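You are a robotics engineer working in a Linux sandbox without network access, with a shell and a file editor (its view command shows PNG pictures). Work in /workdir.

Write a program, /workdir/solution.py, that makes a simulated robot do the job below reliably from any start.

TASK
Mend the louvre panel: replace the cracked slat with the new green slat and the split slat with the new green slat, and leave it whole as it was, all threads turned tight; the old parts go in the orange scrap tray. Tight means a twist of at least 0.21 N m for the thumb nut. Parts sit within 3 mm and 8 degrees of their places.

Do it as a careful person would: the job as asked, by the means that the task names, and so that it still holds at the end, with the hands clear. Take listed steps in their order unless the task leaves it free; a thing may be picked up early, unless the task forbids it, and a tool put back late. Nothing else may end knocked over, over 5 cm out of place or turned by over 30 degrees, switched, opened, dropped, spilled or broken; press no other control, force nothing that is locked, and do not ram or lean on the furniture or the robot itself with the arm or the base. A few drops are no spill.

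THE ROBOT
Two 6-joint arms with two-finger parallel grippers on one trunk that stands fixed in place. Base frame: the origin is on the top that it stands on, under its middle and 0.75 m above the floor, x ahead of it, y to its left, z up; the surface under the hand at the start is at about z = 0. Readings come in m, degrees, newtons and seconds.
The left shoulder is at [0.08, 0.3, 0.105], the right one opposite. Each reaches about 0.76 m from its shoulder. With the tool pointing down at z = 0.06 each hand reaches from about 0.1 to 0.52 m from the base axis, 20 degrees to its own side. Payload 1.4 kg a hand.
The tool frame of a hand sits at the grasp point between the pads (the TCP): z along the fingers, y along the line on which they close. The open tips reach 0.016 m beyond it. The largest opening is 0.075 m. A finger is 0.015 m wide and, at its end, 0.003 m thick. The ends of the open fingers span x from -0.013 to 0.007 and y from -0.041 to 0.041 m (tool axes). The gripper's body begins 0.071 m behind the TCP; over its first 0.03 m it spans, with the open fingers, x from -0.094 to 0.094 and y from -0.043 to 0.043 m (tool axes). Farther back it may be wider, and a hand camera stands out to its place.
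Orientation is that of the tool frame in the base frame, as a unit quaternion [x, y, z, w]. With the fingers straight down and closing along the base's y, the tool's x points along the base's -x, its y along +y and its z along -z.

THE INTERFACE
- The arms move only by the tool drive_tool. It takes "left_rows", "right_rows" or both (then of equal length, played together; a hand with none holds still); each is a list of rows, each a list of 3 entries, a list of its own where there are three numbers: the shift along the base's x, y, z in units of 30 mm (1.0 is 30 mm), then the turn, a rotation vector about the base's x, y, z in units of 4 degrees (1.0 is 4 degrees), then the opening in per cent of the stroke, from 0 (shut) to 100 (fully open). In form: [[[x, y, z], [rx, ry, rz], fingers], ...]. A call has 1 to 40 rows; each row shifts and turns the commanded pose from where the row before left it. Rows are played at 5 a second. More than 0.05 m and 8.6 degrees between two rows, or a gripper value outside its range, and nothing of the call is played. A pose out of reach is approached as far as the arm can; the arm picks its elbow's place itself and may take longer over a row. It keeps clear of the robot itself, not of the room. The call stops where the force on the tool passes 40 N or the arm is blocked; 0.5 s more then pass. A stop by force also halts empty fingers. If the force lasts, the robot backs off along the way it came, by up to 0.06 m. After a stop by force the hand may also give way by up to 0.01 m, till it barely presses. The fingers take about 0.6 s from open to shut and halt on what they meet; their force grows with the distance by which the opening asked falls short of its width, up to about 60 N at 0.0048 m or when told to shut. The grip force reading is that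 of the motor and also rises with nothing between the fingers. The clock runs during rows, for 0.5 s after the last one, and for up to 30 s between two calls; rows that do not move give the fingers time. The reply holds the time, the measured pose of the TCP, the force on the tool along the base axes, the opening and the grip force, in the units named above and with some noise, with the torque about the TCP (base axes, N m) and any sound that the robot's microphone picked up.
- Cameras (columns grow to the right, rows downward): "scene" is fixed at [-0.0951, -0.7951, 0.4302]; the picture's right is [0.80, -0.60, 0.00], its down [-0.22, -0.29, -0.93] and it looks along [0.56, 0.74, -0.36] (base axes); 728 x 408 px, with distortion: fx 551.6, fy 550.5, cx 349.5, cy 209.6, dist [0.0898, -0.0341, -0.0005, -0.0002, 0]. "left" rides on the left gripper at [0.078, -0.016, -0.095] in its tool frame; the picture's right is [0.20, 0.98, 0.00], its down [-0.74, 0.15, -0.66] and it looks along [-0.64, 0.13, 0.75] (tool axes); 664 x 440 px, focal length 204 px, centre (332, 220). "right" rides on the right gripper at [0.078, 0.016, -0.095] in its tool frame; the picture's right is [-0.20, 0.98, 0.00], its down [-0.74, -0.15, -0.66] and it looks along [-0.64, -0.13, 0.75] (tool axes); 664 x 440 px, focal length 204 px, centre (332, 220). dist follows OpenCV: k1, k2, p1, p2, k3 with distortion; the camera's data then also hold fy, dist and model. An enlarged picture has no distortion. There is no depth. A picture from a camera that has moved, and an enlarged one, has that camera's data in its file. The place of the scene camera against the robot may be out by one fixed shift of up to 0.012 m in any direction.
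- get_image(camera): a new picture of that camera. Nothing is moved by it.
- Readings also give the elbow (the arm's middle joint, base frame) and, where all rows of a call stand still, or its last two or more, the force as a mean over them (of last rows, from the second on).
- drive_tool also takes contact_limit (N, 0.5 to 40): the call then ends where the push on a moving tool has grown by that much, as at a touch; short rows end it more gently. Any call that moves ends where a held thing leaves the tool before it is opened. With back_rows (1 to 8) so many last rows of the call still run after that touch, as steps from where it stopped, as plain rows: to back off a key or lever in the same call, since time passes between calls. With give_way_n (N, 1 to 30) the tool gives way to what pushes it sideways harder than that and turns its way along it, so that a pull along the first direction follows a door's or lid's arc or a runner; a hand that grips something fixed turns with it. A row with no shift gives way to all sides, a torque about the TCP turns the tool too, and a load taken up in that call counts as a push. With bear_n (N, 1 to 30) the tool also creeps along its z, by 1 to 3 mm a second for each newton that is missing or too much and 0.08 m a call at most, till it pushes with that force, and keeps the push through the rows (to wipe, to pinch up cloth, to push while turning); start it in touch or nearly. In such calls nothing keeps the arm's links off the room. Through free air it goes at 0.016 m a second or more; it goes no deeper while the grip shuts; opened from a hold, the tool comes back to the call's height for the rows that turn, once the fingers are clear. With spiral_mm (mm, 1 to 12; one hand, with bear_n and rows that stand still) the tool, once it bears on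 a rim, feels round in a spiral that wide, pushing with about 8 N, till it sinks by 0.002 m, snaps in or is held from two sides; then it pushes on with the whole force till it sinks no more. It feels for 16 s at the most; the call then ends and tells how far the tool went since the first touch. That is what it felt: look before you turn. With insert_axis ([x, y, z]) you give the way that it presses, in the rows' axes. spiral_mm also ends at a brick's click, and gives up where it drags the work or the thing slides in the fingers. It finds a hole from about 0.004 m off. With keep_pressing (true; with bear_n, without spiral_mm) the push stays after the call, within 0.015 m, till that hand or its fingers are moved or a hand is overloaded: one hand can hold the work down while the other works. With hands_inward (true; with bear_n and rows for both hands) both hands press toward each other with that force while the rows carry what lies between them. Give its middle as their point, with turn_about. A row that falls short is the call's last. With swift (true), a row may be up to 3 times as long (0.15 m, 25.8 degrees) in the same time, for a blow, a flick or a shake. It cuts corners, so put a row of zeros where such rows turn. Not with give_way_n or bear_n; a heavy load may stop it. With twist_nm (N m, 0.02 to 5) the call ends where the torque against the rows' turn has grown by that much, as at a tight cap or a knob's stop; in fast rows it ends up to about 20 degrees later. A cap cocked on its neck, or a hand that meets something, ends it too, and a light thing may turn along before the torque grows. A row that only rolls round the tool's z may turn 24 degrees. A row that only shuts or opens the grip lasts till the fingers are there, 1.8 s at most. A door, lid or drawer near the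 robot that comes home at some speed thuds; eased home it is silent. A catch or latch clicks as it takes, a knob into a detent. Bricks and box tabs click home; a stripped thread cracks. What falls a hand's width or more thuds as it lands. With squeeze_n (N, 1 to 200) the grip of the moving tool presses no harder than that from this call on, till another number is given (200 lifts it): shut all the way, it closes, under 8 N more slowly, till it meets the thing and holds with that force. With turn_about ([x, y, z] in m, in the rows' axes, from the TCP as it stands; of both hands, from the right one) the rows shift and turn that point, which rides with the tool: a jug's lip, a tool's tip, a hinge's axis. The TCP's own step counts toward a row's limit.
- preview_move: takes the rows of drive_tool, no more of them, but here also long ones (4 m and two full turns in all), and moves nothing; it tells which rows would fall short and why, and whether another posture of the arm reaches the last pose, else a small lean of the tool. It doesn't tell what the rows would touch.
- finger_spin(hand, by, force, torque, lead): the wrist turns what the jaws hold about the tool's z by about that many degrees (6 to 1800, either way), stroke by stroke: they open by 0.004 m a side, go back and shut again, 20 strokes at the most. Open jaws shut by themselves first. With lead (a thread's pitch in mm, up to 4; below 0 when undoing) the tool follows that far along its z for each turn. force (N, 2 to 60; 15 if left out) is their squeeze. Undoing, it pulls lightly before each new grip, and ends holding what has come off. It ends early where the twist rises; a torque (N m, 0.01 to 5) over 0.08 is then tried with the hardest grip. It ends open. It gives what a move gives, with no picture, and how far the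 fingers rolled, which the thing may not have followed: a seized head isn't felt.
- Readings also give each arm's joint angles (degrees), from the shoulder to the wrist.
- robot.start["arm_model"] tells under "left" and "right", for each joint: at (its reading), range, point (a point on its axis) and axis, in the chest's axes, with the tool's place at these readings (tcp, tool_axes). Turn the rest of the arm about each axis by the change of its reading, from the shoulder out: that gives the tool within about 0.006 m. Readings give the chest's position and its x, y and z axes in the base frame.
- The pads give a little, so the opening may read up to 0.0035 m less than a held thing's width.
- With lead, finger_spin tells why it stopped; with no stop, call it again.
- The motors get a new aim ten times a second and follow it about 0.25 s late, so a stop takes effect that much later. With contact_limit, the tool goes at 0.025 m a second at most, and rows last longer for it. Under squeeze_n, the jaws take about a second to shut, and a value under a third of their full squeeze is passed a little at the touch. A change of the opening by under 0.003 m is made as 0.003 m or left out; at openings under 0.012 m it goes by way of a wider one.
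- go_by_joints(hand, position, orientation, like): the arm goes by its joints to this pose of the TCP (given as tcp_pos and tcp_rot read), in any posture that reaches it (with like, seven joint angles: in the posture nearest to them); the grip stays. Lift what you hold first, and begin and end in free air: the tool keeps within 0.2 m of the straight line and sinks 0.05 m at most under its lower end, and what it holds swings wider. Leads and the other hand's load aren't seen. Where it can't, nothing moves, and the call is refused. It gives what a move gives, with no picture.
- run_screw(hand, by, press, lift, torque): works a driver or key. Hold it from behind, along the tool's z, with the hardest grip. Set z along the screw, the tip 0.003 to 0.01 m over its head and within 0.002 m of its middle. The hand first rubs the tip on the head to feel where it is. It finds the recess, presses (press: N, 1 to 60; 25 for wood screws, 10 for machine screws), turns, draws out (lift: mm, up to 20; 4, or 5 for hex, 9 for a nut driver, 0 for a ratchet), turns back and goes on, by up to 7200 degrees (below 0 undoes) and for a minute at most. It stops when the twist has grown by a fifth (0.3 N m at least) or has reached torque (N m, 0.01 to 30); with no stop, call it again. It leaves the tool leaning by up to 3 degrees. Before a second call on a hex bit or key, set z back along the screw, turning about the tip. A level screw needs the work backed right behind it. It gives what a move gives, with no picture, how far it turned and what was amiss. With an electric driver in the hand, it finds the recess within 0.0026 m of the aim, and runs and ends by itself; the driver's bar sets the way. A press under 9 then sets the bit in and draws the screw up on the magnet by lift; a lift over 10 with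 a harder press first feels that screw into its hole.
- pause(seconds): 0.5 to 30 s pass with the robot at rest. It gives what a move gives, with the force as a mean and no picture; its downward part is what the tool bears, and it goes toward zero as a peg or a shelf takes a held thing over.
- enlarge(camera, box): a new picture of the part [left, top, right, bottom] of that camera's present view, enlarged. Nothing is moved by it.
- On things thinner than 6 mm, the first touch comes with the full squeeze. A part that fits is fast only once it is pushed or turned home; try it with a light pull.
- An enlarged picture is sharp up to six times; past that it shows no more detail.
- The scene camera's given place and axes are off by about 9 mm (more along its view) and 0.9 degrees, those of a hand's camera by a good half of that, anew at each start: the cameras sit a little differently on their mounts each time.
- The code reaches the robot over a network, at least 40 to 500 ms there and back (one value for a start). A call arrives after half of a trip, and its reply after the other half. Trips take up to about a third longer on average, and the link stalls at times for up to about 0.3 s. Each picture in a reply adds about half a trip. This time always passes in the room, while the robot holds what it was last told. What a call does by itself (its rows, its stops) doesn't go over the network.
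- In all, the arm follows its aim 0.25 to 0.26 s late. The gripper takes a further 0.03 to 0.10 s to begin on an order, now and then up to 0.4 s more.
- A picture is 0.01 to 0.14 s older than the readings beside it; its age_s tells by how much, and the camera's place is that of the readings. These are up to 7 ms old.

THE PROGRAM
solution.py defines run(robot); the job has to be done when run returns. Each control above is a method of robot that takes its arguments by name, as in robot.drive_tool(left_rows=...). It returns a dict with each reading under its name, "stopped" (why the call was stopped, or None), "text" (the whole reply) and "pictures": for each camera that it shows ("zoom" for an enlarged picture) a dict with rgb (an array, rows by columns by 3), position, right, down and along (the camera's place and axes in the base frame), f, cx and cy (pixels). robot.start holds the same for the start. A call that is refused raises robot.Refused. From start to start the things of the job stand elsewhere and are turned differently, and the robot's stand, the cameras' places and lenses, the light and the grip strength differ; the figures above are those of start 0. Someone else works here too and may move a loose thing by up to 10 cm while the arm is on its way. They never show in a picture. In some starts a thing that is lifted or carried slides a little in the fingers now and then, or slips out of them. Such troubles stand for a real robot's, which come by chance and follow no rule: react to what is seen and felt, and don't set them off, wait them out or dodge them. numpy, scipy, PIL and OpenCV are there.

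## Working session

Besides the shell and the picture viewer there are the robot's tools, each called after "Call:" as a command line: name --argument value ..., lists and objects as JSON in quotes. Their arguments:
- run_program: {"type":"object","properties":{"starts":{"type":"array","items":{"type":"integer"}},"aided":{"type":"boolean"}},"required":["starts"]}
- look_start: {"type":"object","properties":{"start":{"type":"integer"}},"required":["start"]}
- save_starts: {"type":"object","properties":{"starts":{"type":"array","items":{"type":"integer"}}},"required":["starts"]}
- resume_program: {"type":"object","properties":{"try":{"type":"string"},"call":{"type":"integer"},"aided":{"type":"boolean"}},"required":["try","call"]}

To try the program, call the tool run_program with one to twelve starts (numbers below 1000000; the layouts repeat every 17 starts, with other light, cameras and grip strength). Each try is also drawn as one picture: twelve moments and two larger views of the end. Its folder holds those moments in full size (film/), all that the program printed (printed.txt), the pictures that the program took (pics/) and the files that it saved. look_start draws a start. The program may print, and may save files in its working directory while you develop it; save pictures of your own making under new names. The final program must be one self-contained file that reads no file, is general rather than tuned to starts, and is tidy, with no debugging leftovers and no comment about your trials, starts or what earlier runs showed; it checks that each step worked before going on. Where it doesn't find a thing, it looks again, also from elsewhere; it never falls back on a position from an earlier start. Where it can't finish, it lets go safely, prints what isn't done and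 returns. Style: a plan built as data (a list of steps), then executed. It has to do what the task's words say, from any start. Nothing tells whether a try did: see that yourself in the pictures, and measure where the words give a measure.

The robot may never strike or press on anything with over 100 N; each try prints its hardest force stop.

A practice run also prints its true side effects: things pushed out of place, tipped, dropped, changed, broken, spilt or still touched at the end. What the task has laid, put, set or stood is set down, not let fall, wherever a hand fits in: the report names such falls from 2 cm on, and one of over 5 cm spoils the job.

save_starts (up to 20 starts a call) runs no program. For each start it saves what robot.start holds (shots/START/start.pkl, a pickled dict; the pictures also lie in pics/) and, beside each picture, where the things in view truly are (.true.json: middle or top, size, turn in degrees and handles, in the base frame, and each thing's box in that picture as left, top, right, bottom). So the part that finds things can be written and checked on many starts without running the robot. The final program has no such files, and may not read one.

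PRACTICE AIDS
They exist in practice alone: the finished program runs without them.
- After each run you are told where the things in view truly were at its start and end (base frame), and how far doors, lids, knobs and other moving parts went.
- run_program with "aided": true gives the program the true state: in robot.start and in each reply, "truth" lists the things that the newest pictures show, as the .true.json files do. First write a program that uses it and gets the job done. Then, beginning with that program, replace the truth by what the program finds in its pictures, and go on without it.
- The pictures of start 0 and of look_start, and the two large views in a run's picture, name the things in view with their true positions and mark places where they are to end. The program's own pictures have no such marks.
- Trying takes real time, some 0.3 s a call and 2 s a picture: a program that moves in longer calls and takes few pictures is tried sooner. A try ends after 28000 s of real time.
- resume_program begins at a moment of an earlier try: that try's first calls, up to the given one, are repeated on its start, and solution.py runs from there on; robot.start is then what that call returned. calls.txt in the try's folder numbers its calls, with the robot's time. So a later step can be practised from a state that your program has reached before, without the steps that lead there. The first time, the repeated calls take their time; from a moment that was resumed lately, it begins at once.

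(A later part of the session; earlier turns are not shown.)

Call:
run_program --starts '[2,7,34,35,37,39,41,42,44,46,47,48]' --aided true

```text
start 2: the program ran to its end; ended at 2134 s after 1467 calls; force stops 0; side effects: none; picture: runs/019_start2/film.png
truly, at the start (base frame, m): green louvre frame middle [0.352, -0.173, 0.025], turned -88.0 degrees; green slat middle [0.342, -0.073, 0.021], turned -88.0 degrees; green slat middle [0.319, 0.219, 0.03], turned -80.0 degrees; green slat middle [0.345, -0.153, 0.021], turned -88.0 degrees; green slat middle [0.347, -0.193, 0.021], turned -88.0 degrees; green slat middle [0.33, 0.158, 0.03], turned -80.0 degrees; green slat middle [0.35, -0.273, 0.021], turned -88.0 degrees; cover strip middle [0.256, -0.176, 0.032], turned -88.0 degrees; cover strip middle [0.436, -0.169, 0.032], turned -88.0 degrees; thumb nut middle [0.256, -0.176, 0.044], turned -88.0 degrees; thumb nut middle [0.436, -0.169, 0.044], turned -88.0 degrees; cracked slat middle [0.344, -0.113, 0.021], turned -88.0 degrees; split slat middle [0.348, -0.233, 0.021], turned -88.0 degrees; orange scrap tray top [0.334, 0.365, 0.004], turned -90.0 degrees; orange scrap tray middle [0.334, 0.365, 0.015], turned -90.0 degrees; slat rest middle [0.325, 0.188, 0.012], turned -80.0 degrees
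truly, at the end (base frame, m): green louvre frame middle [0.355, -0.171, 0.025], turned -88.0 degrees; green slat middle [0.345, -0.071, 0.021], turned -88.0 degrees; green slat middle [0.352, -0.231, 0.021], turned 92.0 degrees; green slat middle [0.348, -0.15, 0.021], turned -88.0 degrees; green slat middle [0.35, -0.19, 0.021], turned -88.0 degrees; green slat middle [0.347, -0.111, 0.021], turned -88.0 degrees; green slat middle [0.353, -0.27, 0.021], turned -88.0 degrees; cover strip middle [0.259, -0.174, 0.032], turned -88.0 degrees; cover strip middle [0.439, -0.167, 0.032], turned -88.0 degrees; thumb nut middle [0.259, -0.174, 0.044], turned 74.0 degrees; thumb nut middle [0.439, -0.167, 0.044], turned -80.0 degrees; cracked slat middle [0.338, 0.402, 0.012], turned 92.0 degrees; split slat middle [0.333, 0.339, 0.012], turned -92.0 degrees; orange scrap tray top [0.334, 0.368, 0.004], turned -90.0 degrees; orange scrap tray middle [0.334, 0.368, 0.015], turned -90.0 degrees; desk fan speed dial middle [0.467, 0.553, 0.047], turned to 0.0 degrees (shut 0.0, open 120.0)
truly, parts that move: desk fan speed dial turns from 0 (shut) to 120 (open) degrees: 0 at the start, 0 to 0 on the way, 0 at the end; mosquito heater switch turns from -7 (shut) to 7 (open) degrees: -7 at the start, -7 to -7 on the way, -7 at the end
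drops True
short -1
4 a nut is not yet off its thread 118
5 a nut slipped out of the fingers 246
6 a strip slipped out of the fingers 391
8 a slat slipped out of the fingers 530
8 the fingers did not get hold of a slat 556
8 the fingers did not get hold of a slat 577
9 the fingers did not get hold of a slat 669
9 the fingers did not get hold of a slat 696
9 the fingers did not get hold of a slat 722
15 a nut slipped out of the fingers 1188

start 7: the program ran to its end; ended at 1190 s after 792 calls; force stops 0; side effects: none; picture: runs/019_start7/film.png
truly, at the start (base frame, m): green louvre frame middle [0.338, -0.171, 0.025], turned -102.0 degrees; green slat middle [0.354, -0.072, 0.021], turned -102.0 degrees; green slat middle [0.328, 0.243, 0.03], turned -89.0 degrees; green slat middle [0.337, -0.15, 0.021], turned -102.0 degrees; green slat middle [0.329, -0.189, 0.021], turned -102.0 degrees; green slat middle [0.329, 0.181, 0.03], turned -89.0 degrees; green slat middle [0.312, -0.268, 0.021], turned -102.0 degrees; cover strip middle [0.245, -0.151, 0.032], turned -102.0 degrees; cover strip middle [0.421, -0.189, 0.032], turned -102.0 degrees; thumb nut middle [0.245, -0.151, 0.044], turned -102.0 degrees; thumb nut middle [0.421, -0.189, 0.044], turned -102.0 degrees; cracked slat middle [0.346, -0.111, 0.021], turned -102.0 degrees; split slat middle [0.32, -0.229, 0.021], turned -102.0 degrees; orange scrap tray top [0.332, 0.37, 0.004], turned -90.0 degrees; orange scrap tray middle [0.332, 0.37, 0.015], turned -90.0 degrees; slat rest middle [0.328, 0.212, 0.012], turned -89.0 degrees
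truly, at the end (base frame, m): green louvre frame middle [0.332, -0.187, 0.025], turned -103.0 degrees; green slat middle [0.349, -0.087, 0.021], turned -103.0 degrees; green slat middle [0.328, 0.243, 0.03], turned -89.0 degrees; green slat middle [0.331, -0.165, 0.021], turned -103.0 degrees; green slat middle [0.322, -0.204, 0.021], turned -103.0 degrees; green slat middle [0.329, 0.181, 0.03], turned -89.0 degrees; green slat middle [0.305, -0.283, 0.021], turned -103.0 degrees; cover strip middle [0.262, -0.457, 0.005], turned -180.0 degrees; cover strip middle [0.263, -0.386, 0.005], turned 180.0 degrees; thumb nut middle [0.19, -0.101, 0.007], turned 75.0 degrees; thumb nut middle [0.446, -0.422, 0.007], turned 74.0 degrees; cracked slat middle [0.351, -0.015, 0.008], turned 77.0 degrees; split slat middle [0.314, -0.244, 0.021], turned -103.0 degrees; orange scrap tray top [0.332, 0.37, 0.004], turned -90.0 degrees; orange scrap tray middle [0.332, 0.37, 0.015], turned -90.0 degrees; slat rest middle [0.328, 0.212, 0.012], turned -89.0 degrees
truly, parts that move: mosquito heater switch turns from -7 (shut) to 7 (open) degrees: -7 at the start, -7 to -7 on the way, -7 at the end
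drops True
short 1
5 a nut is not yet off its thread 214
8 a slat slipped out of the fingers 409
8 the fingers did not get hold of a slat 442
8 a slat lies where the fingers cannot get at it 448
8 a slat is not to be seen 563
8 a slat is not to be seen 678
8 a slat is not to be seen 791
FAILED lay the first damaged slat in the tray

start 34: the program ran to its end; ended at 2149 s after 1131 calls; force stops 0; side effects: none; picture: runs/019_start34/film.png
truly, at the start (base frame, m): green louvre frame middle [0.359, -0.162, 0.025], turned -83.0 degrees; green slat middle [0.342, -0.063, 0.021], turned -83.0 degrees; green slat middle [0.333, 0.21, 0.03], turned -104.0 degrees; green slat middle [0.352, -0.143, 0.021], turned -83.0 degrees; green slat middle [0.356, -0.182, 0.021], turned -83.0 degrees; green slat middle [0.318, 0.15, 0.03], turned -104.0 degrees; green slat middle [0.366, -0.262, 0.021], turned -83.0 degrees; cover strip middle [0.265, -0.173, 0.032], turned -83.0 degrees; cover strip middle [0.443, -0.152, 0.032], turned -83.0 degrees; thumb nut middle [0.265, -0.173, 0.044], turned -83.0 degrees; thumb nut middle [0.443, -0.152, 0.044], turned -83.0 degrees; cracked slat middle [0.347, -0.103, 0.021], turned -83.0 degrees; split slat middle [0.361, -0.222, 0.021], turned -83.0 degrees; orange scrap tray top [0.326, 0.365, 0.004], turned -92.0 degrees; orange scrap tray middle [0.326, 0.365, 0.015], turned -92.0 degrees; slat rest middle [0.326, 0.18, 0.012], turned -104.0 degrees
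truly, at the end (base frame, m): green louvre frame middle [0.367, -0.11, 0.025], turned -119.0 degrees; green slat middle [0.41, -0.02, 0.021], turned -119.0 degrees; green slat middle [0.333, -0.16, 0.021], turned -119.0 degrees; green slat middle [0.372, -0.09, 0.021], turned -119.0 degrees; green slat middle [0.352, -0.125, 0.021], turned -119.0 degrees; green slat middle [0.391, -0.055, 0.021], turned -119.0 degrees; green slat middle [0.314, -0.195, 0.021], turned -119.0 degrees; cover strip middle [0.282, -0.064, 0.032], turned -119.0 degrees; cover strip middle [0.441, -0.151, 0.032], turned -119.0 degrees; thumb nut middle [0.283, -0.064, 0.044], turned 38.0 degrees; thumb nut middle [0.441, -0.151, 0.044], turned 84.0 degrees; cracked slat middle [0.328, 0.401, 0.012], turned -92.0 degrees; split slat middle [0.321, 0.34, 0.012], turned -94.0 degrees; orange scrap tray top [0.325, 0.369, 0.004], turned -92.0 degrees; orange scrap tray middle [0.325, 0.369, 0.015], turned -92.0 degrees; desk fan speed dial middle [0.467, 0.553, 0.047], turned to 0.0 degrees (shut 0.0, open 120.0)
truly, parts that move: desk fan speed dial turns from 0 (shut) to 120 (open) degrees: 0 at the start, 0 to 0 on the way, 0 at the end; mosquito heater switch turns from -7 (shut) to 7 (open) degrees: -7 at the start, -7 to -7 on the way, -7 at the end
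drops True
5 a nut slipped out of the fingers 215
13 the fingers did not get hold of a strip 654
16 the frame has moved from under the hand 930

start 35: the program ran to its end; ended at 1794 s after 1231 calls; force stops 0; side effects: none; picture: runs/019_start35/film.png
truly, at the start (base frame, m): green louvre frame middle [0.373, -0.184, 0.025], turned -91.0 degrees; green slat middle [0.368, -0.084, 0.021], turned -91.0 degrees; green slat middle [0.33, 0.204, 0.03], turned -77.0 degrees; green slat middle [0.367, -0.164, 0.021], turned -91.0 degrees; green slat middle [0.367, -0.204, 0.021], turned -91.0 degrees; green slat middle [0.344, 0.144, 0.03], turned -77.0 degrees; green slat middle [0.366, -0.284, 0.021], turned -91.0 degrees; cover strip middle [0.277, -0.183, 0.032], turned -91.0 degrees; cover strip middle [0.457, -0.185, 0.032], turned -91.0 degrees; thumb nut middle [0.277, -0.183, 0.044], turned -91.0 degrees; thumb nut middle [0.457, -0.185, 0.044], turned -91.0 degrees; cracked slat middle [0.368, -0.124, 0.021], turned -91.0 degrees; split slat middle [0.366, -0.244, 0.021], turned -91.0 degrees; orange scrap tray top [0.329, 0.368, 0.004], turned -88.0 degrees; orange scrap tray middle [0.329, 0.368, 0.015], turned -88.0 degrees; slat rest middle [0.337, 0.174, 0.012], turned -77.0 degrees
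truly, at the end (base frame, m): green louvre frame middle [0.374, -0.18, 0.025], turned -94.0 degrees; green slat middle [0.377, -0.079, 0.021], turned -94.0 degrees; green slat middle [0.365, -0.239, 0.021], turned -94.0 degrees; green slat middle [0.37, -0.159, 0.021], turned -94.0 degrees; green slat middle [0.368, -0.199, 0.021], turned -94.0 degrees; green slat middle [0.373, -0.119, 0.021], turned 86.0 degrees; green slat middle [0.362, -0.278, 0.021], turned -94.0 degrees; cover strip middle [0.279, -0.174, 0.032], turned -94.0 degrees; cover strip middle [0.459, -0.186, 0.032], turned -94.0 degrees; thumb nut middle [0.279, -0.173, 0.044], turned 53.0 degrees; thumb nut middle [0.458, -0.186, 0.044], turned 53.0 degrees; cracked slat middle [0.329, 0.403, 0.012], turned 93.0 degrees; split slat middle [0.329, 0.342, 0.012], turned -88.0 degrees; orange scrap tray top [0.328, 0.369, 0.004], turned -88.0 degrees; orange scrap tray middle [0.328, 0.369, 0.015], turned -88.0 degrees; desk fan speed dial middle [0.467, 0.553, 0.047], turned to 0.0 degrees (shut 0.0, open 120.0)
truly, parts that move: desk fan speed dial turns from 0 (shut) to 120 (open) degrees: 0 at the start, 0 to 0 on the way, 0 at the end; mosquito heater switch turns from -7 (shut) to 7 (open) degrees: -7 at the start, -7 to -7 on the way, -7 at the end
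drops True
short -1
4 a nut is not yet off its thread 128
8 a slat slipped out of the fingers 356
8 a slat slipped out of the fingers 393
9 a slat slipped out of the fingers 467
9 a slat slipped out of the fingers 503
15 a nut slipped out of the fingers 928

start 37: the program ran to its end; ended at 1810 s after 1100 calls; force stops 0; side effects: none; picture: runs/019_start37/film.png
truly, at the start (base frame, m): green louvre frame middle [0.358, -0.164, 0.025], turned -92.0 degrees; green slat middle [0.357, -0.064, 0.021], turned -92.0 degrees; green slat middle [0.322, 0.238, 0.03], turned -94.0 degrees; green slat middle [0.354, -0.144, 0.021], turned -92.0 degrees; green slat middle [0.352, -0.183, 0.021], turned -92.0 degrees; green slat middle [0.318, 0.176, 0.03], turned -94.0 degrees; green slat middle [0.349, -0.263, 0.021], turned -92.0 degrees; cover strip middle [0.263, -0.16, 0.032], turned -92.0 degrees; cover strip middle [0.443, -0.167, 0.032], turned -92.0 degrees; thumb nut middle [0.263, -0.16, 0.044], turned -92.0 degrees; thumb nut middle [0.443, -0.167, 0.044], turned -92.0 degrees; cracked slat middle [0.355, -0.104, 0.021], turned -92.0 degrees; split slat middle [0.35, -0.223, 0.021], turned -92.0 degrees; orange scrap tray top [0.32, 0.37, 0.004], turned -90.0 degrees; orange scrap tray middle [0.32, 0.37, 0.015], turned -90.0 degrees; slat rest middle [0.32, 0.207, 0.012], turned -94.0 degrees
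truly, at the end (base frame, m): green louvre frame middle [0.369, -0.125, 0.025], turned -118.0 degrees; green slat middle [0.412, -0.035, 0.021], turned -118.0 degrees; green slat middle [0.336, -0.176, 0.021], turned -118.0 degrees; green slat middle [0.374, -0.105, 0.021], turned -118.0 degrees; green slat middle [0.355, -0.14, 0.021], turned -118.0 degrees; green slat middle [0.393, -0.07, 0.021], turned -118.0 degrees; green slat middle [0.318, -0.211, 0.021], turned -118.0 degrees; cover strip middle [0.284, -0.081, 0.032], turned -118.0 degrees; cover strip middle [0.445, -0.165, 0.032], turned -118.0 degrees; thumb nut middle [0.285, -0.081, 0.044], turned 30.0 degrees; thumb nut middle [0.444, -0.165, 0.044], turned 23.0 degrees; cracked slat middle [0.322, 0.41, 0.012], turned -93.0 degrees; split slat middle [0.317, 0.344, 0.012], turned -93.0 degrees; orange scrap tray top [0.32, 0.37, 0.004], turned -90.0 degrees; orange scrap tray middle [0.32, 0.37, 0.015], turned -90.0 degrees; slat rest middle [0.32, 0.207, 0.012], turned -94.0 degrees
truly, parts that move: mosquito heater switch turns from -7 (shut) to 7 (open) degrees: -7 at the start, -7 to -7 on the way, -7 at the end; desk fan speed dial turns from 0 (shut) to 120 (open) degrees: 0 at the start, 0 to 0 on the way, 0 at the end
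drops False
4 a nut slipped out of the fingers 125
short 1
5 a nut is not yet off its thread 242

start 39: the program ran to its end; ended at 1903 s after 1317 calls; force stops 0; side effects: none; picture: runs/019_start39/film.png
truly, at the start (base frame, m): green louvre frame middle [0.33, -0.169, 0.025], turned -99.0 degrees; green slat middle [0.341, -0.07, 0.021], turned -99.0 degrees; green slat middle [0.33, 0.225, 0.03], turned -91.0 degrees; green slat middle [0.328, -0.149, 0.021], turned -99.0 degrees; green slat middle [0.321, -0.188, 0.021], turned -99.0 degrees; green slat middle [0.329, 0.163, 0.03], turned -91.0 degrees; green slat middle [0.308, -0.267, 0.021], turned -99.0 degrees; cover strip middle [0.236, -0.154, 0.032], turned -99.0 degrees; cover strip middle [0.413, -0.183, 0.032], turned -99.0 degrees; thumb nut middle [0.236, -0.154, 0.044], turned -99.0 degrees; thumb nut middle [0.413, -0.183, 0.044], turned -99.0 degrees; cracked slat middle [0.334, -0.109, 0.021], turned -99.0 degrees; split slat middle [0.315, -0.228, 0.021], turned -99.0 degrees; orange scrap tray top [0.333, 0.362, 0.004], turned -88.0 degrees; orange scrap tray middle [0.333, 0.362, 0.015], turned -88.0 degrees; slat rest middle [0.33, 0.194, 0.012], turned -91.0 degrees
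truly, at the end (base frame, m): green louvre frame middle [0.33, -0.168, 0.025], turned -100.0 degrees; green slat middle [0.341, -0.069, 0.021], turned -100.0 degrees; green slat middle [0.315, -0.227, 0.021], turned -100.0 degrees; green slat middle [0.328, -0.148, 0.021], turned -100.0 degrees; green slat middle [0.321, -0.187, 0.021], turned -100.0 degrees; green slat middle [0.334, -0.108, 0.021], turned -100.0 degrees; green slat middle [0.308, -0.266, 0.021], turned -100.0 degrees; cover strip middle [0.235, -0.153, 0.032], turned -100.0 degrees; cover strip middle [0.413, -0.182, 0.032], turned -100.0 degrees; thumb nut middle [0.235, -0.153, 0.044], turned 46.0 degrees; thumb nut middle [0.413, -0.182, 0.044], turned -160.0 degrees; cracked slat middle [0.332, 0.394, 0.012], turned -86.0 degrees; split slat middle [0.335, 0.338, 0.012], turned -87.0 degrees; orange scrap tray top [0.333, 0.365, 0.004], turned -88.0 degrees; orange scrap tray middle [0.333, 0.365, 0.015], turned -88.0 degrees; slat rest middle [0.33, 0.194, 0.012], turned -91.0 degrees
truly, parts that move: desk fan speed dial turns from 0 (shut) to 120 (open) degrees: 0 at the start, 0 to 0 on the way, 0 at the end; mosquito heater switch turns from -7 (shut) to 7 (open) degrees: -7 at the start, -7 to -7 on the way, -7 at the end
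drops True
short -1
4 a nut is not yet off its thread 120
5 a nut slipped out of the fingers 243
6 a strip slipped out of the fingers 311
8 a slat slipped out of the fingers 471
11 a slat slipped out of the fingers 692
13 a strip slipped out of the fingers 863
15 a nut slipped out of the fingers 1043

start 41: the program ran to its end; ended at 4411 s after 3137 calls; force stops 0; side effects: none; picture: runs/019_start41/film.png
truly, at the start (base frame, m): green louvre frame middle [0.338, -0.171, 0.025], turned -102.0 degrees; green slat middle [0.354, -0.072, 0.021], turned -102.0 degrees; green slat middle [0.328, 0.243, 0.03], turned -89.0 degrees; green slat middle [0.337, -0.15, 0.021], turned -102.0 degrees; green slat middle [0.329, -0.189, 0.021], turned -102.0 degrees; green slat middle [0.329, 0.181, 0.03], turned -89.0 degrees; green slat middle [0.312, -0.268, 0.021], turned -102.0 degrees; cover strip middle [0.245, -0.151, 0.032], turned -102.0 degrees; cover strip middle [0.421, -0.189, 0.032], turned -102.0 degrees; thumb nut middle [0.245, -0.151, 0.044], turned -102.0 degrees; thumb nut middle [0.421, -0.189, 0.044], turned -102.0 degrees; cracked slat middle [0.346, -0.111, 0.021], turned -102.0 degrees; split slat middle [0.32, -0.229, 0.021], turned -102.0 degrees; orange scrap tray top [0.332, 0.37, 0.004], turned -90.0 degrees; orange scrap tray middle [0.332, 0.37, 0.015], turned -90.0 degrees; slat rest middle [0.328, 0.212, 0.012], turned -89.0 degrees
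truly, at the end (base frame, m): green louvre frame middle [0.334, -0.174, 0.025], turned -103.0 degrees; green slat middle [0.352, -0.075, 0.021], turned -103.0 degrees; green slat middle [0.315, -0.231, 0.021], turned -103.0 degrees; green slat middle [0.333, -0.153, 0.021], turned -103.0 degrees; green slat middle [0.324, -0.192, 0.021], turned -103.0 degrees; green slat middle [0.342, -0.113, 0.021], turned -103.0 degrees; green slat middle [0.306, -0.27, 0.021], turned -103.0 degrees; cover strip middle [0.241, -0.152, 0.032], turned -103.0 degrees; cover strip middle [0.416, -0.192, 0.032], turned -103.0 degrees; thumb nut middle [0.188, -0.101, 0.007], turned 64.0 degrees; thumb nut middle [0.146, 0.036, 0.014], turned -91.0 degrees; cracked slat middle [0.334, 0.403, 0.012], turned -92.0 degrees; split slat middle [0.331, 0.344, 0.012], turned -92.0 degrees; orange scrap tray top [0.332, 0.373, 0.004], turned -90.0 degrees; orange scrap tray middle [0.332, 0.373, 0.015], turned -90.0 degrees; slat rest middle [0.328, 0.212, 0.012], turned -89.0 degrees
truly, parts that move: mosquito heater switch turns from -7 (shut) to 7 (open) degrees: -7 at the start, -7 to -7 on the way, -7 at the end; desk fan speed dial turns from 0 (shut) to 120 (open) degrees: 0 at the start, 0 to 0 on the way, 0 at the end
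drops True
4 a nut slipped out of the fingers 131
short 1
5 a nut is not yet off its thread 241
7 a strip slipped out of the fingers 351
11 a slat slipped out of the fingers 634
11 a slat slipped out of the fingers 714
13 a strip slipped out of the fingers 853
14 a strip slipped out of the fingers 934
15 a nut slipped out of the fingers 1032
15 a nut cannot be got hold of 1486
15 a nut cannot be got hold of 1890
15 a nut cannot be got hold of 2278
15 a nut cannot be got hold of 2728
15 a nut cannot be got hold of 3136
FAILED put on the far nut

start 42: the program ran to its end; ended at 1557 s after 1094 calls; force stops 0; side effects: none; picture: runs/019_start42/film.png
truly, at the start (base frame, m): green louvre frame middle [0.337, -0.188, 0.025], turned -92.0 degrees; green slat middle [0.335, -0.087, 0.021], turned -92.0 degrees; green slat middle [0.335, 0.232, 0.03], turned -88.0 degrees; green slat middle [0.332, -0.167, 0.021], turned -92.0 degrees; green slat middle [0.331, -0.207, 0.021], turned -92.0 degrees; green slat middle [0.337, 0.17, 0.03], turned -88.0 degrees; green slat middle [0.327, -0.287, 0.021], turned -92.0 degrees; cover strip middle [0.242, -0.184, 0.032], turned -92.0 degrees; cover strip middle [0.421, -0.191, 0.032], turned -92.0 degrees; thumb nut middle [0.242, -0.184, 0.044], turned -92.0 degrees; thumb nut middle [0.421, -0.191, 0.044], turned -92.0 degrees; cracked slat middle [0.334, -0.127, 0.021], turned -92.0 degrees; split slat middle [0.329, -0.247, 0.021], turned -92.0 degrees; orange scrap tray top [0.32, 0.37, 0.004], turned -90.0 degrees; orange scrap tray middle [0.32, 0.37, 0.015], turned -90.0 degrees; slat rest middle [0.336, 0.201, 0.012], turned -88.0 degrees
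truly, at the end (base frame, m): green louvre frame middle [0.334, -0.187, 0.025], turned -93.0 degrees; green slat middle [0.333, -0.086, 0.021], turned -93.0 degrees; green slat middle [0.326, -0.247, 0.021], turned -93.0 degrees; green slat middle [0.329, -0.166, 0.021], turned -93.0 degrees; green slat middle [0.327, -0.207, 0.021], turned -93.0 degrees; green slat middle [0.332, -0.127, 0.021], turned -93.0 degrees; green slat middle [0.324, -0.286, 0.021], turned -93.0 degrees; cover strip middle [0.238, -0.182, 0.032], turned -93.0 degrees; cover strip middle [0.418, -0.19, 0.032], turned -93.0 degrees; thumb nut middle [0.238, -0.182, 0.044], turned 55.0 degrees; thumb nut middle [0.418, -0.191, 0.044], turned 56.0 degrees; cracked slat middle [0.322, 0.407, 0.012], turned -91.0 degrees; split slat middle [0.32, 0.344, 0.012], turned 88.0 degrees; orange scrap tray top [0.32, 0.372, 0.004], turned -90.0 degrees; orange scrap tray middle [0.32, 0.372, 0.015], turned -90.0 degrees; slat rest middle [0.336, 0.201, 0.012], turned -88.0 degrees
truly, parts that move: mosquito heater switch turns from -7 (shut) to 7 (open) degrees: -7 at the start, -7 to -7 on the way, -7 at the end; desk fan speed dial turns from 0 (shut) to 120 (open) degrees: 0 at the start, 0 to 0 on the way, 0 at the end
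drops True
7 a strip slipped out of the fingers 287
10 a slat slipped out of the fingers 485
13 a strip slipped out of the fingers 636
14 a strip slipped out of the fingers 722
15 a nut slipped out of the fingers 811

start 44: the program ran to its end; ended at 1425 s after 980 calls; force stops 0; side effects: none; picture: runs/019_start44/film.png
truly, at the start (base frame, m): green louvre frame middle [0.295, -0.168, 0.025], turned -104.0 degrees; green slat middle [0.314, -0.07, 0.021], turned -104.0 degrees; green slat middle [0.264, 0.23, 0.03], turned -83.0 degrees; green slat middle [0.295, -0.147, 0.021], turned -104.0 degrees; green slat middle [0.285, -0.186, 0.021], turned -104.0 degrees; green slat middle [0.272, 0.168, 0.03], turned -83.0 degrees; green slat middle [0.266, -0.264, 0.021], turned -104.0 degrees; cover strip middle [0.203, -0.145, 0.032], turned -104.0 degrees; cover strip middle [0.377, -0.189, 0.032], turned -104.0 degrees; thumb nut middle [0.203, -0.145, 0.044], turned -104.0 degrees; thumb nut middle [0.377, -0.189, 0.044], turned -104.0 degrees; cracked slat middle [0.304, -0.109, 0.021], turned -104.0 degrees; split slat middle [0.275, -0.225, 0.021], turned -104.0 degrees; orange scrap tray top [0.27, 0.37, 0.004], turned -90.0 degrees; louvre leaflet middle [0.57, -0.285, 0.133], turned -90.0 degrees; orange scrap tray middle [0.27, 0.37, 0.015], turned -90.0 degrees
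truly, at the end (base frame, m): green louvre frame middle [0.293, -0.169, 0.025], turned -105.0 degrees; green slat middle [0.314, -0.071, 0.021], turned -105.0 degrees; green slat middle [0.273, -0.225, 0.021], turned -105.0 degrees; green slat middle [0.293, -0.148, 0.021], turned -105.0 degrees; green slat middle [0.283, -0.187, 0.021], turned -105.0 degrees; green slat middle [0.304, -0.11, 0.021], turned -105.0 degrees; green slat middle [0.263, -0.264, 0.021], turned -105.0 degrees; cover strip middle [0.201, -0.144, 0.032], turned -105.0 degrees; cover strip middle [0.376, -0.19, 0.032], turned -105.0 degrees; thumb nut middle [0.201, -0.145, 0.044], turned 43.0 degrees; thumb nut middle [0.375, -0.191, 0.044], turned 41.0 degrees; cracked slat middle [0.273, 0.406, 0.012], turned -90.0 degrees; split slat middle [0.273, 0.343, 0.012], turned -90.0 degrees; orange scrap tray top [0.269, 0.377, 0.004], turned -90.0 degrees; orange scrap tray middle [0.269, 0.377, 0.015], turned -90.0 degrees; desk fan speed dial middle [0.417, 0.553, 0.047], turned to 0.0 degrees (shut 0.0, open 120.0)
truly, parts that move: desk fan speed dial turns from 0 (shut) to 120 (open) degrees: 0 at the start, 0 to 0 on the way, 0 at the end; mosquito heater switch turns from -7 (shut) to 7 (open) degrees: -7 at the start, -7 to -7 on the way, -7 at the end
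drops False
short 1
5 a nut is not yet off its thread 201

start 46: the program ran to its end; ended at 2095 s after 1180 calls; force stops 0; side effects: none; picture: runs/019_start46/film.png
truly, at the start (base frame, m): green louvre frame middle [0.328, -0.19, 0.025], turned -92.0 degrees; green slat middle [0.326, -0.09, 0.021], turned -92.0 degrees; green slat middle [0.32, 0.225, 0.03], turned -97.0 degrees; green slat middle [0.323, -0.17, 0.021], turned -92.0 degrees; green slat middle [0.321, -0.21, 0.021], turned -92.0 degrees; green slat middle [0.312, 0.164, 0.03], turned -97.0 degrees; green slat middle [0.318, -0.29, 0.021], turned -92.0 degrees; cover strip middle [0.232, -0.186, 0.032], turned -92.0 degrees; cover strip middle [0.412, -0.194, 0.032], turned -92.0 degrees; thumb nut middle [0.412, -0.194, 0.044], turned -92.0 degrees; cracked slat middle [0.325, -0.13, 0.021], turned -92.0 degrees; split slat middle [0.319, -0.25, 0.021], turned -92.0 degrees; orange scrap tray top [0.32, 0.37, 0.004], turned -90.0 degrees; orange scrap tray middle [0.32, 0.37, 0.015], turned -90.0 degrees; slat rest middle [0.316, 0.194, 0.012], turned -97.0 degrees; louvre leaflet middle [0.62, -0.285, 0.133], turned -90.0 degrees
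truly, at the end (base frame, m): green louvre frame middle [0.325, -0.189, 0.025], turned -93.0 degrees; green slat middle [0.325, -0.089, 0.021], turned -93.0 degrees; green slat middle [0.316, -0.248, 0.021], turned -93.0 degrees; green slat middle [0.32, -0.168, 0.021], turned -93.0 degrees; green slat middle [0.318, -0.208, 0.021], turned -93.0 degrees; green slat middle [0.323, -0.128, 0.021], turned -93.0 degrees; green slat middle [0.314, -0.288, 0.021], turned -93.0 degrees; cover strip middle [0.229, -0.183, 0.032], turned -93.0 degrees; cover strip middle [0.41, -0.193, 0.032], turned -93.0 degrees; thumb nut middle [0.229, -0.183, 0.044], turned 67.0 degrees; thumb nut middle [0.409, -0.194, 0.044], turned 57.0 degrees; cracked slat middle [0.322, 0.401, 0.012], turned -91.0 degrees; split slat middle [0.32, 0.341, 0.012], turned -92.0 degrees; orange scrap tray top [0.32, 0.372, 0.004], turned -90.0 degrees; orange scrap tray middle [0.32, 0.372, 0.015], turned -90.0 degrees; slat rest middle [0.316, 0.194, 0.012], turned -97.0 degrees
truly, parts that move: desk fan speed dial turns from 0 (shut) to 120 (open) degrees: 0 at the start, 0 to 0 on the way, 0 at the end; mosquito heater switch turns from -7 (shut) to 7 (open) degrees: -7 at the start, -7 to -7 on the way, -7 at the end; desk fan vanes turns from 0 (shut) to 180 (open) degrees: 0 at the start, 0 to 0 on the way, 0 at the end
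drops True
short -1
4 a nut is not yet off its thread 124
6 a strip slipped out of the fingers 276
10 a slat slipped out of the fingers 510
10 a slat lies where the fingers cannot get at it 524
10 the fingers did not get hold of a slat 552
10 a slat lies where the fingers cannot get at it 560
10 the fingers did not get hold of a slat 591
15 a nut slipped out of the fingers 880

start 47: the program ran to its end; ended at 93 s after 62 calls; force stops 0; side effects: none; picture: runs/019_start47/film.png
truly, at the start (base frame, m): green louvre frame middle [0.306, -0.168, 0.025], turned -103.0 degrees; green slat middle [0.324, -0.07, 0.021], turned -103.0 degrees; green slat middle [0.269, 0.233, 0.03], turned -96.0 degrees; green slat middle [0.306, -0.148, 0.021], turned -103.0 degrees; green slat middle [0.296, -0.187, 0.021], turned -103.0 degrees; green slat middle [0.262, 0.171, 0.03], turned -96.0 degrees; green slat middle [0.278, -0.264, 0.021], turned -103.0 degrees; cover strip middle [0.213, -0.146, 0.032], turned -103.0 degrees; cover strip middle [0.389, -0.188, 0.032], turned -103.0 degrees; thumb nut middle [0.213, -0.146, 0.044], turned -103.0 degrees; thumb nut middle [0.389, -0.188, 0.044], turned -103.0 degrees; cracked slat middle [0.315, -0.109, 0.021], turned -103.0 degrees; split slat middle [0.287, -0.225, 0.021], turned -103.0 degrees; orange scrap tray top [0.27, 0.37, 0.004], turned -90.0 degrees; louvre leaflet middle [0.57, -0.285, 0.133], turned -90.0 degrees; orange scrap tray middle [0.27, 0.37, 0.015], turned -90.0 degrees
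truly, at the end (base frame, m): green louvre frame middle [0.306, -0.168, 0.025], turned -103.0 degrees; green slat middle [0.324, -0.07, 0.021], turned -103.0 degrees; green slat middle [0.269, 0.233, 0.03], turned -96.0 degrees; green slat middle [0.306, -0.148, 0.021], turned -103.0 degrees; green slat middle [0.296, -0.187, 0.021], turned -103.0 degrees; green slat middle [0.262, 0.171, 0.03], turned -96.0 degrees; green slat middle [0.278, -0.264, 0.021], turned -103.0 degrees; cover strip middle [0.213, -0.146, 0.032], turned -103.0 degrees; cover strip middle [0.389, -0.188, 0.032], turned -103.0 degrees; thumb nut middle [0.213, -0.146, 0.044], turned -103.0 degrees; thumb nut middle [0.389, -0.188, 0.044], turned -103.0 degrees; cracked slat middle [0.315, -0.109, 0.021], turned -103.0 degrees; split slat middle [0.287, -0.225, 0.021], turned -103.0 degrees; orange scrap tray top [0.27, 0.37, 0.004], turned -90.0 degrees; orange scrap tray middle [0.27, 0.37, 0.015], turned -90.0 degrees; desk fan speed dial middle [0.417, 0.553, 0.047], turned to 0.0 degrees (shut 0.0, open 120.0)
truly, parts that move: desk fan speed dial turns from 0 (shut) to 120 (open) degrees: 0 at the start, 0 to 0 on the way, 0 at the end; mosquito heater switch turns from -7 (shut) to 7 (open) degrees: -7 at the start, -7 to -7 on the way, -7 at the end
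drops True
1 the two damaged slats cannot be told from the others 31
1 the two damaged slats cannot be told from the others 37
1 the two damaged slats cannot be told from the others 43
1 the two damaged slats cannot be told from the others 49
1 the two damaged slats cannot be told from the others 55
1 the two damaged slats cannot be told from the others 61
FAILED find the damaged slats

start 48: the program ran to its end; ended at 1629 s after 1048 calls; force stops 0; side effects: none; picture: runs/019_start48/film.png
truly, at the start (base frame, m): green louvre frame middle [0.362, -0.183, 0.025], turned -84.0 degrees; green slat middle [0.346, -0.084, 0.021], turned -84.0 degrees; green slat middle [0.32, 0.211, 0.03], turned -78.0 degrees; green slat middle [0.354, -0.163, 0.021], turned -84.0 degrees; green slat middle [0.359, -0.203, 0.021], turned -84.0 degrees; green slat middle [0.333, 0.151, 0.03], turned -78.0 degrees; green slat middle [0.367, -0.283, 0.021], turned -84.0 degrees; cover strip middle [0.267, -0.193, 0.032], turned -84.0 degrees; cover strip middle [0.446, -0.174, 0.032], turned -84.0 degrees; thumb nut middle [0.267, -0.193, 0.044], turned -84.0 degrees; thumb nut middle [0.446, -0.174, 0.044], turned -84.0 degrees; cracked slat middle [0.35, -0.124, 0.021], turned -84.0 degrees; split slat middle [0.363, -0.243, 0.021], turned -84.0 degrees; orange scrap tray top [0.32, 0.37, 0.004], turned -90.0 degrees; orange scrap tray middle [0.32, 0.37, 0.015], turned -90.0 degrees; slat rest middle [0.327, 0.181, 0.012], turned -78.0 degrees
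truly, at the end (base frame, m): green louvre frame middle [0.363, -0.182, 0.025], turned -85.0 degrees; green slat middle [0.348, -0.082, 0.021], turned -85.0 degrees; green slat middle [0.363, -0.242, 0.021], turned -85.0 degrees; green slat middle [0.355, -0.162, 0.021], turned -85.0 degrees; green slat middle [0.359, -0.202, 0.021], turned -85.0 degrees; green slat middle [0.353, -0.122, 0.021], turned -85.0 degrees; green slat middle [0.367, -0.281, 0.021], turned -85.0 degrees; cover strip middle [0.268, -0.19, 0.032], turned -85.0 degrees; cover strip middle [0.448, -0.175, 0.032], turned -85.0 degrees; thumb nut middle [0.268, -0.19, 0.044], turned 77.0 degrees; thumb nut middle [0.447, -0.174, 0.044], turned 80.0 degrees; cracked slat middle [0.321, 0.403, 0.012], turned -92.0 degrees; split slat middle [0.319, 0.344, 0.012], turned -91.0 degrees; orange scrap tray top [0.32, 0.37, 0.004], turned -90.0 degrees; orange scrap tray middle [0.32, 0.37, 0.015], turned -90.0 degrees; desk fan speed dial middle [0.467, 0.553, 0.047], turned to 0.0 degrees (shut 0.0, open 120.0)
truly, parts that move: desk fan speed dial turns from 0 (shut) to 120 (open) degrees: 0 at the start, 0 to 0 on the way, 0 at the end; mosquito heater switch turns from -7 (shut) to 7 (open) degrees: -7 at the start, -7 to -7 on the way, -7 at the end
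drops False
short 1
5 a nut is not yet off its thread 204
7 a strip slipped out of the fingers 313
14 a strip slipped out of the fingers 712
```

```bash
cd /workdir && ls src dev && wc -l src/* && ls runs | tail -15 && cat src/g_plan.py
```

```text
dev:
base.py
drops.py
dry.py
e1.py
e2.py
e3.py
e4.py
ed.py
fit.py
hooks.py
off.py
run.py
seats.py
short.py
show.py
t1.py
t10.py
t11.py
t12.py
t13.py
t14.py
t15.py
t16.py
t17.py
t18.py
t19.py
t2.py
t20.py
t21.py
t22.py
t23.py
t24.py
t25.py
t26.py
t3.py
t4.py
t5.py
t6.py
t7.py
t8.py
t9.py
tight.py
vis.py

src:
a_geom.py
b_parts.py
c_vision.py
d_arm.py
e_room.py
f_job.py
g_plan.py
  188 src/a_geom.py
   83 src/b_parts.py
  322 src/c_vision.py
  274 src/d_arm.py
  267 src/e_room.py
  711 src/f_job.py
   48 src/g_plan.py
 1893 total
018_start44
018_start46
018_start7
019_start2
019_start34
019_start35
019_start37
019_start39
019_start41
019_start42
019_start44
019_start46
019_start47
019_start48
019_start7


PLAN = [
    ("calibrate the right arm", Job.calibrate_right),
    ("find the damaged slats", Job.find_damage),
    ("calibrate the left arm", Job.calibrate_left),
    ("find the new slats and the tray", Job.find_supplies),
    ("take off the near nut", Job.take_off, ("nut", NEAR)),
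    ("take off the far nut", Job.take_off, ("nut", FAR)),
    ("take off the near strip", Job.take_off, ("strip", NEAR)),
    ("take off the far strip", Job.take_off, ("strip", FAR)),
    ("lay the first damaged slat in the tray", Job.scrap_slat, 0),
    ("put in the first new slat", Job.put_in_slat, 0),
    ("lay the second damaged slat in the tray", Job.scrap_slat, 1),
    ("put in the second new slat", Job.put_in_slat, 1),
    ("check that all slats sit right", Job.check_slats),
    ("put on the far strip", Job.put_on_strip, FAR),
    ("put on the near strip", Job.put_on_strip, NEAR),
    ("put on the far nut", Job.put_on_nut, FAR),
    ("tighten the far nut", Job.tighten_nut, FAR),
    ("put on the near nut", Job.put_on_nut, NEAR),
    ("tighten the near nut", Job.tighten_nut, NEAR),
    ("take the hands away", Job.clear_hands),
]
ATTEMPTS = 6


def carry_out(job, robot, name, step, *arguments):
    """Do one step of the plan, again where it goes wrong; tell whether it got done."""
    for attempt in range(ATTEMPTS):
        try:
            if attempt:
                job.take_stock()
            step(job, *arguments)
            return True
        except (Failed, robot.Refused) as trouble:
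            print(f"While trying to {name}: {trouble}.")
    return False


def run(robot):
    job = Job(robot)
    for number, step in enumerate(PLAN):
        if not carry_out(job, robot, *step):
            job.give_up()
            print("Not done:", "; ".join(name for name, *_ in PLAN[number:]))
            return
    print("The panel is mended.")
```

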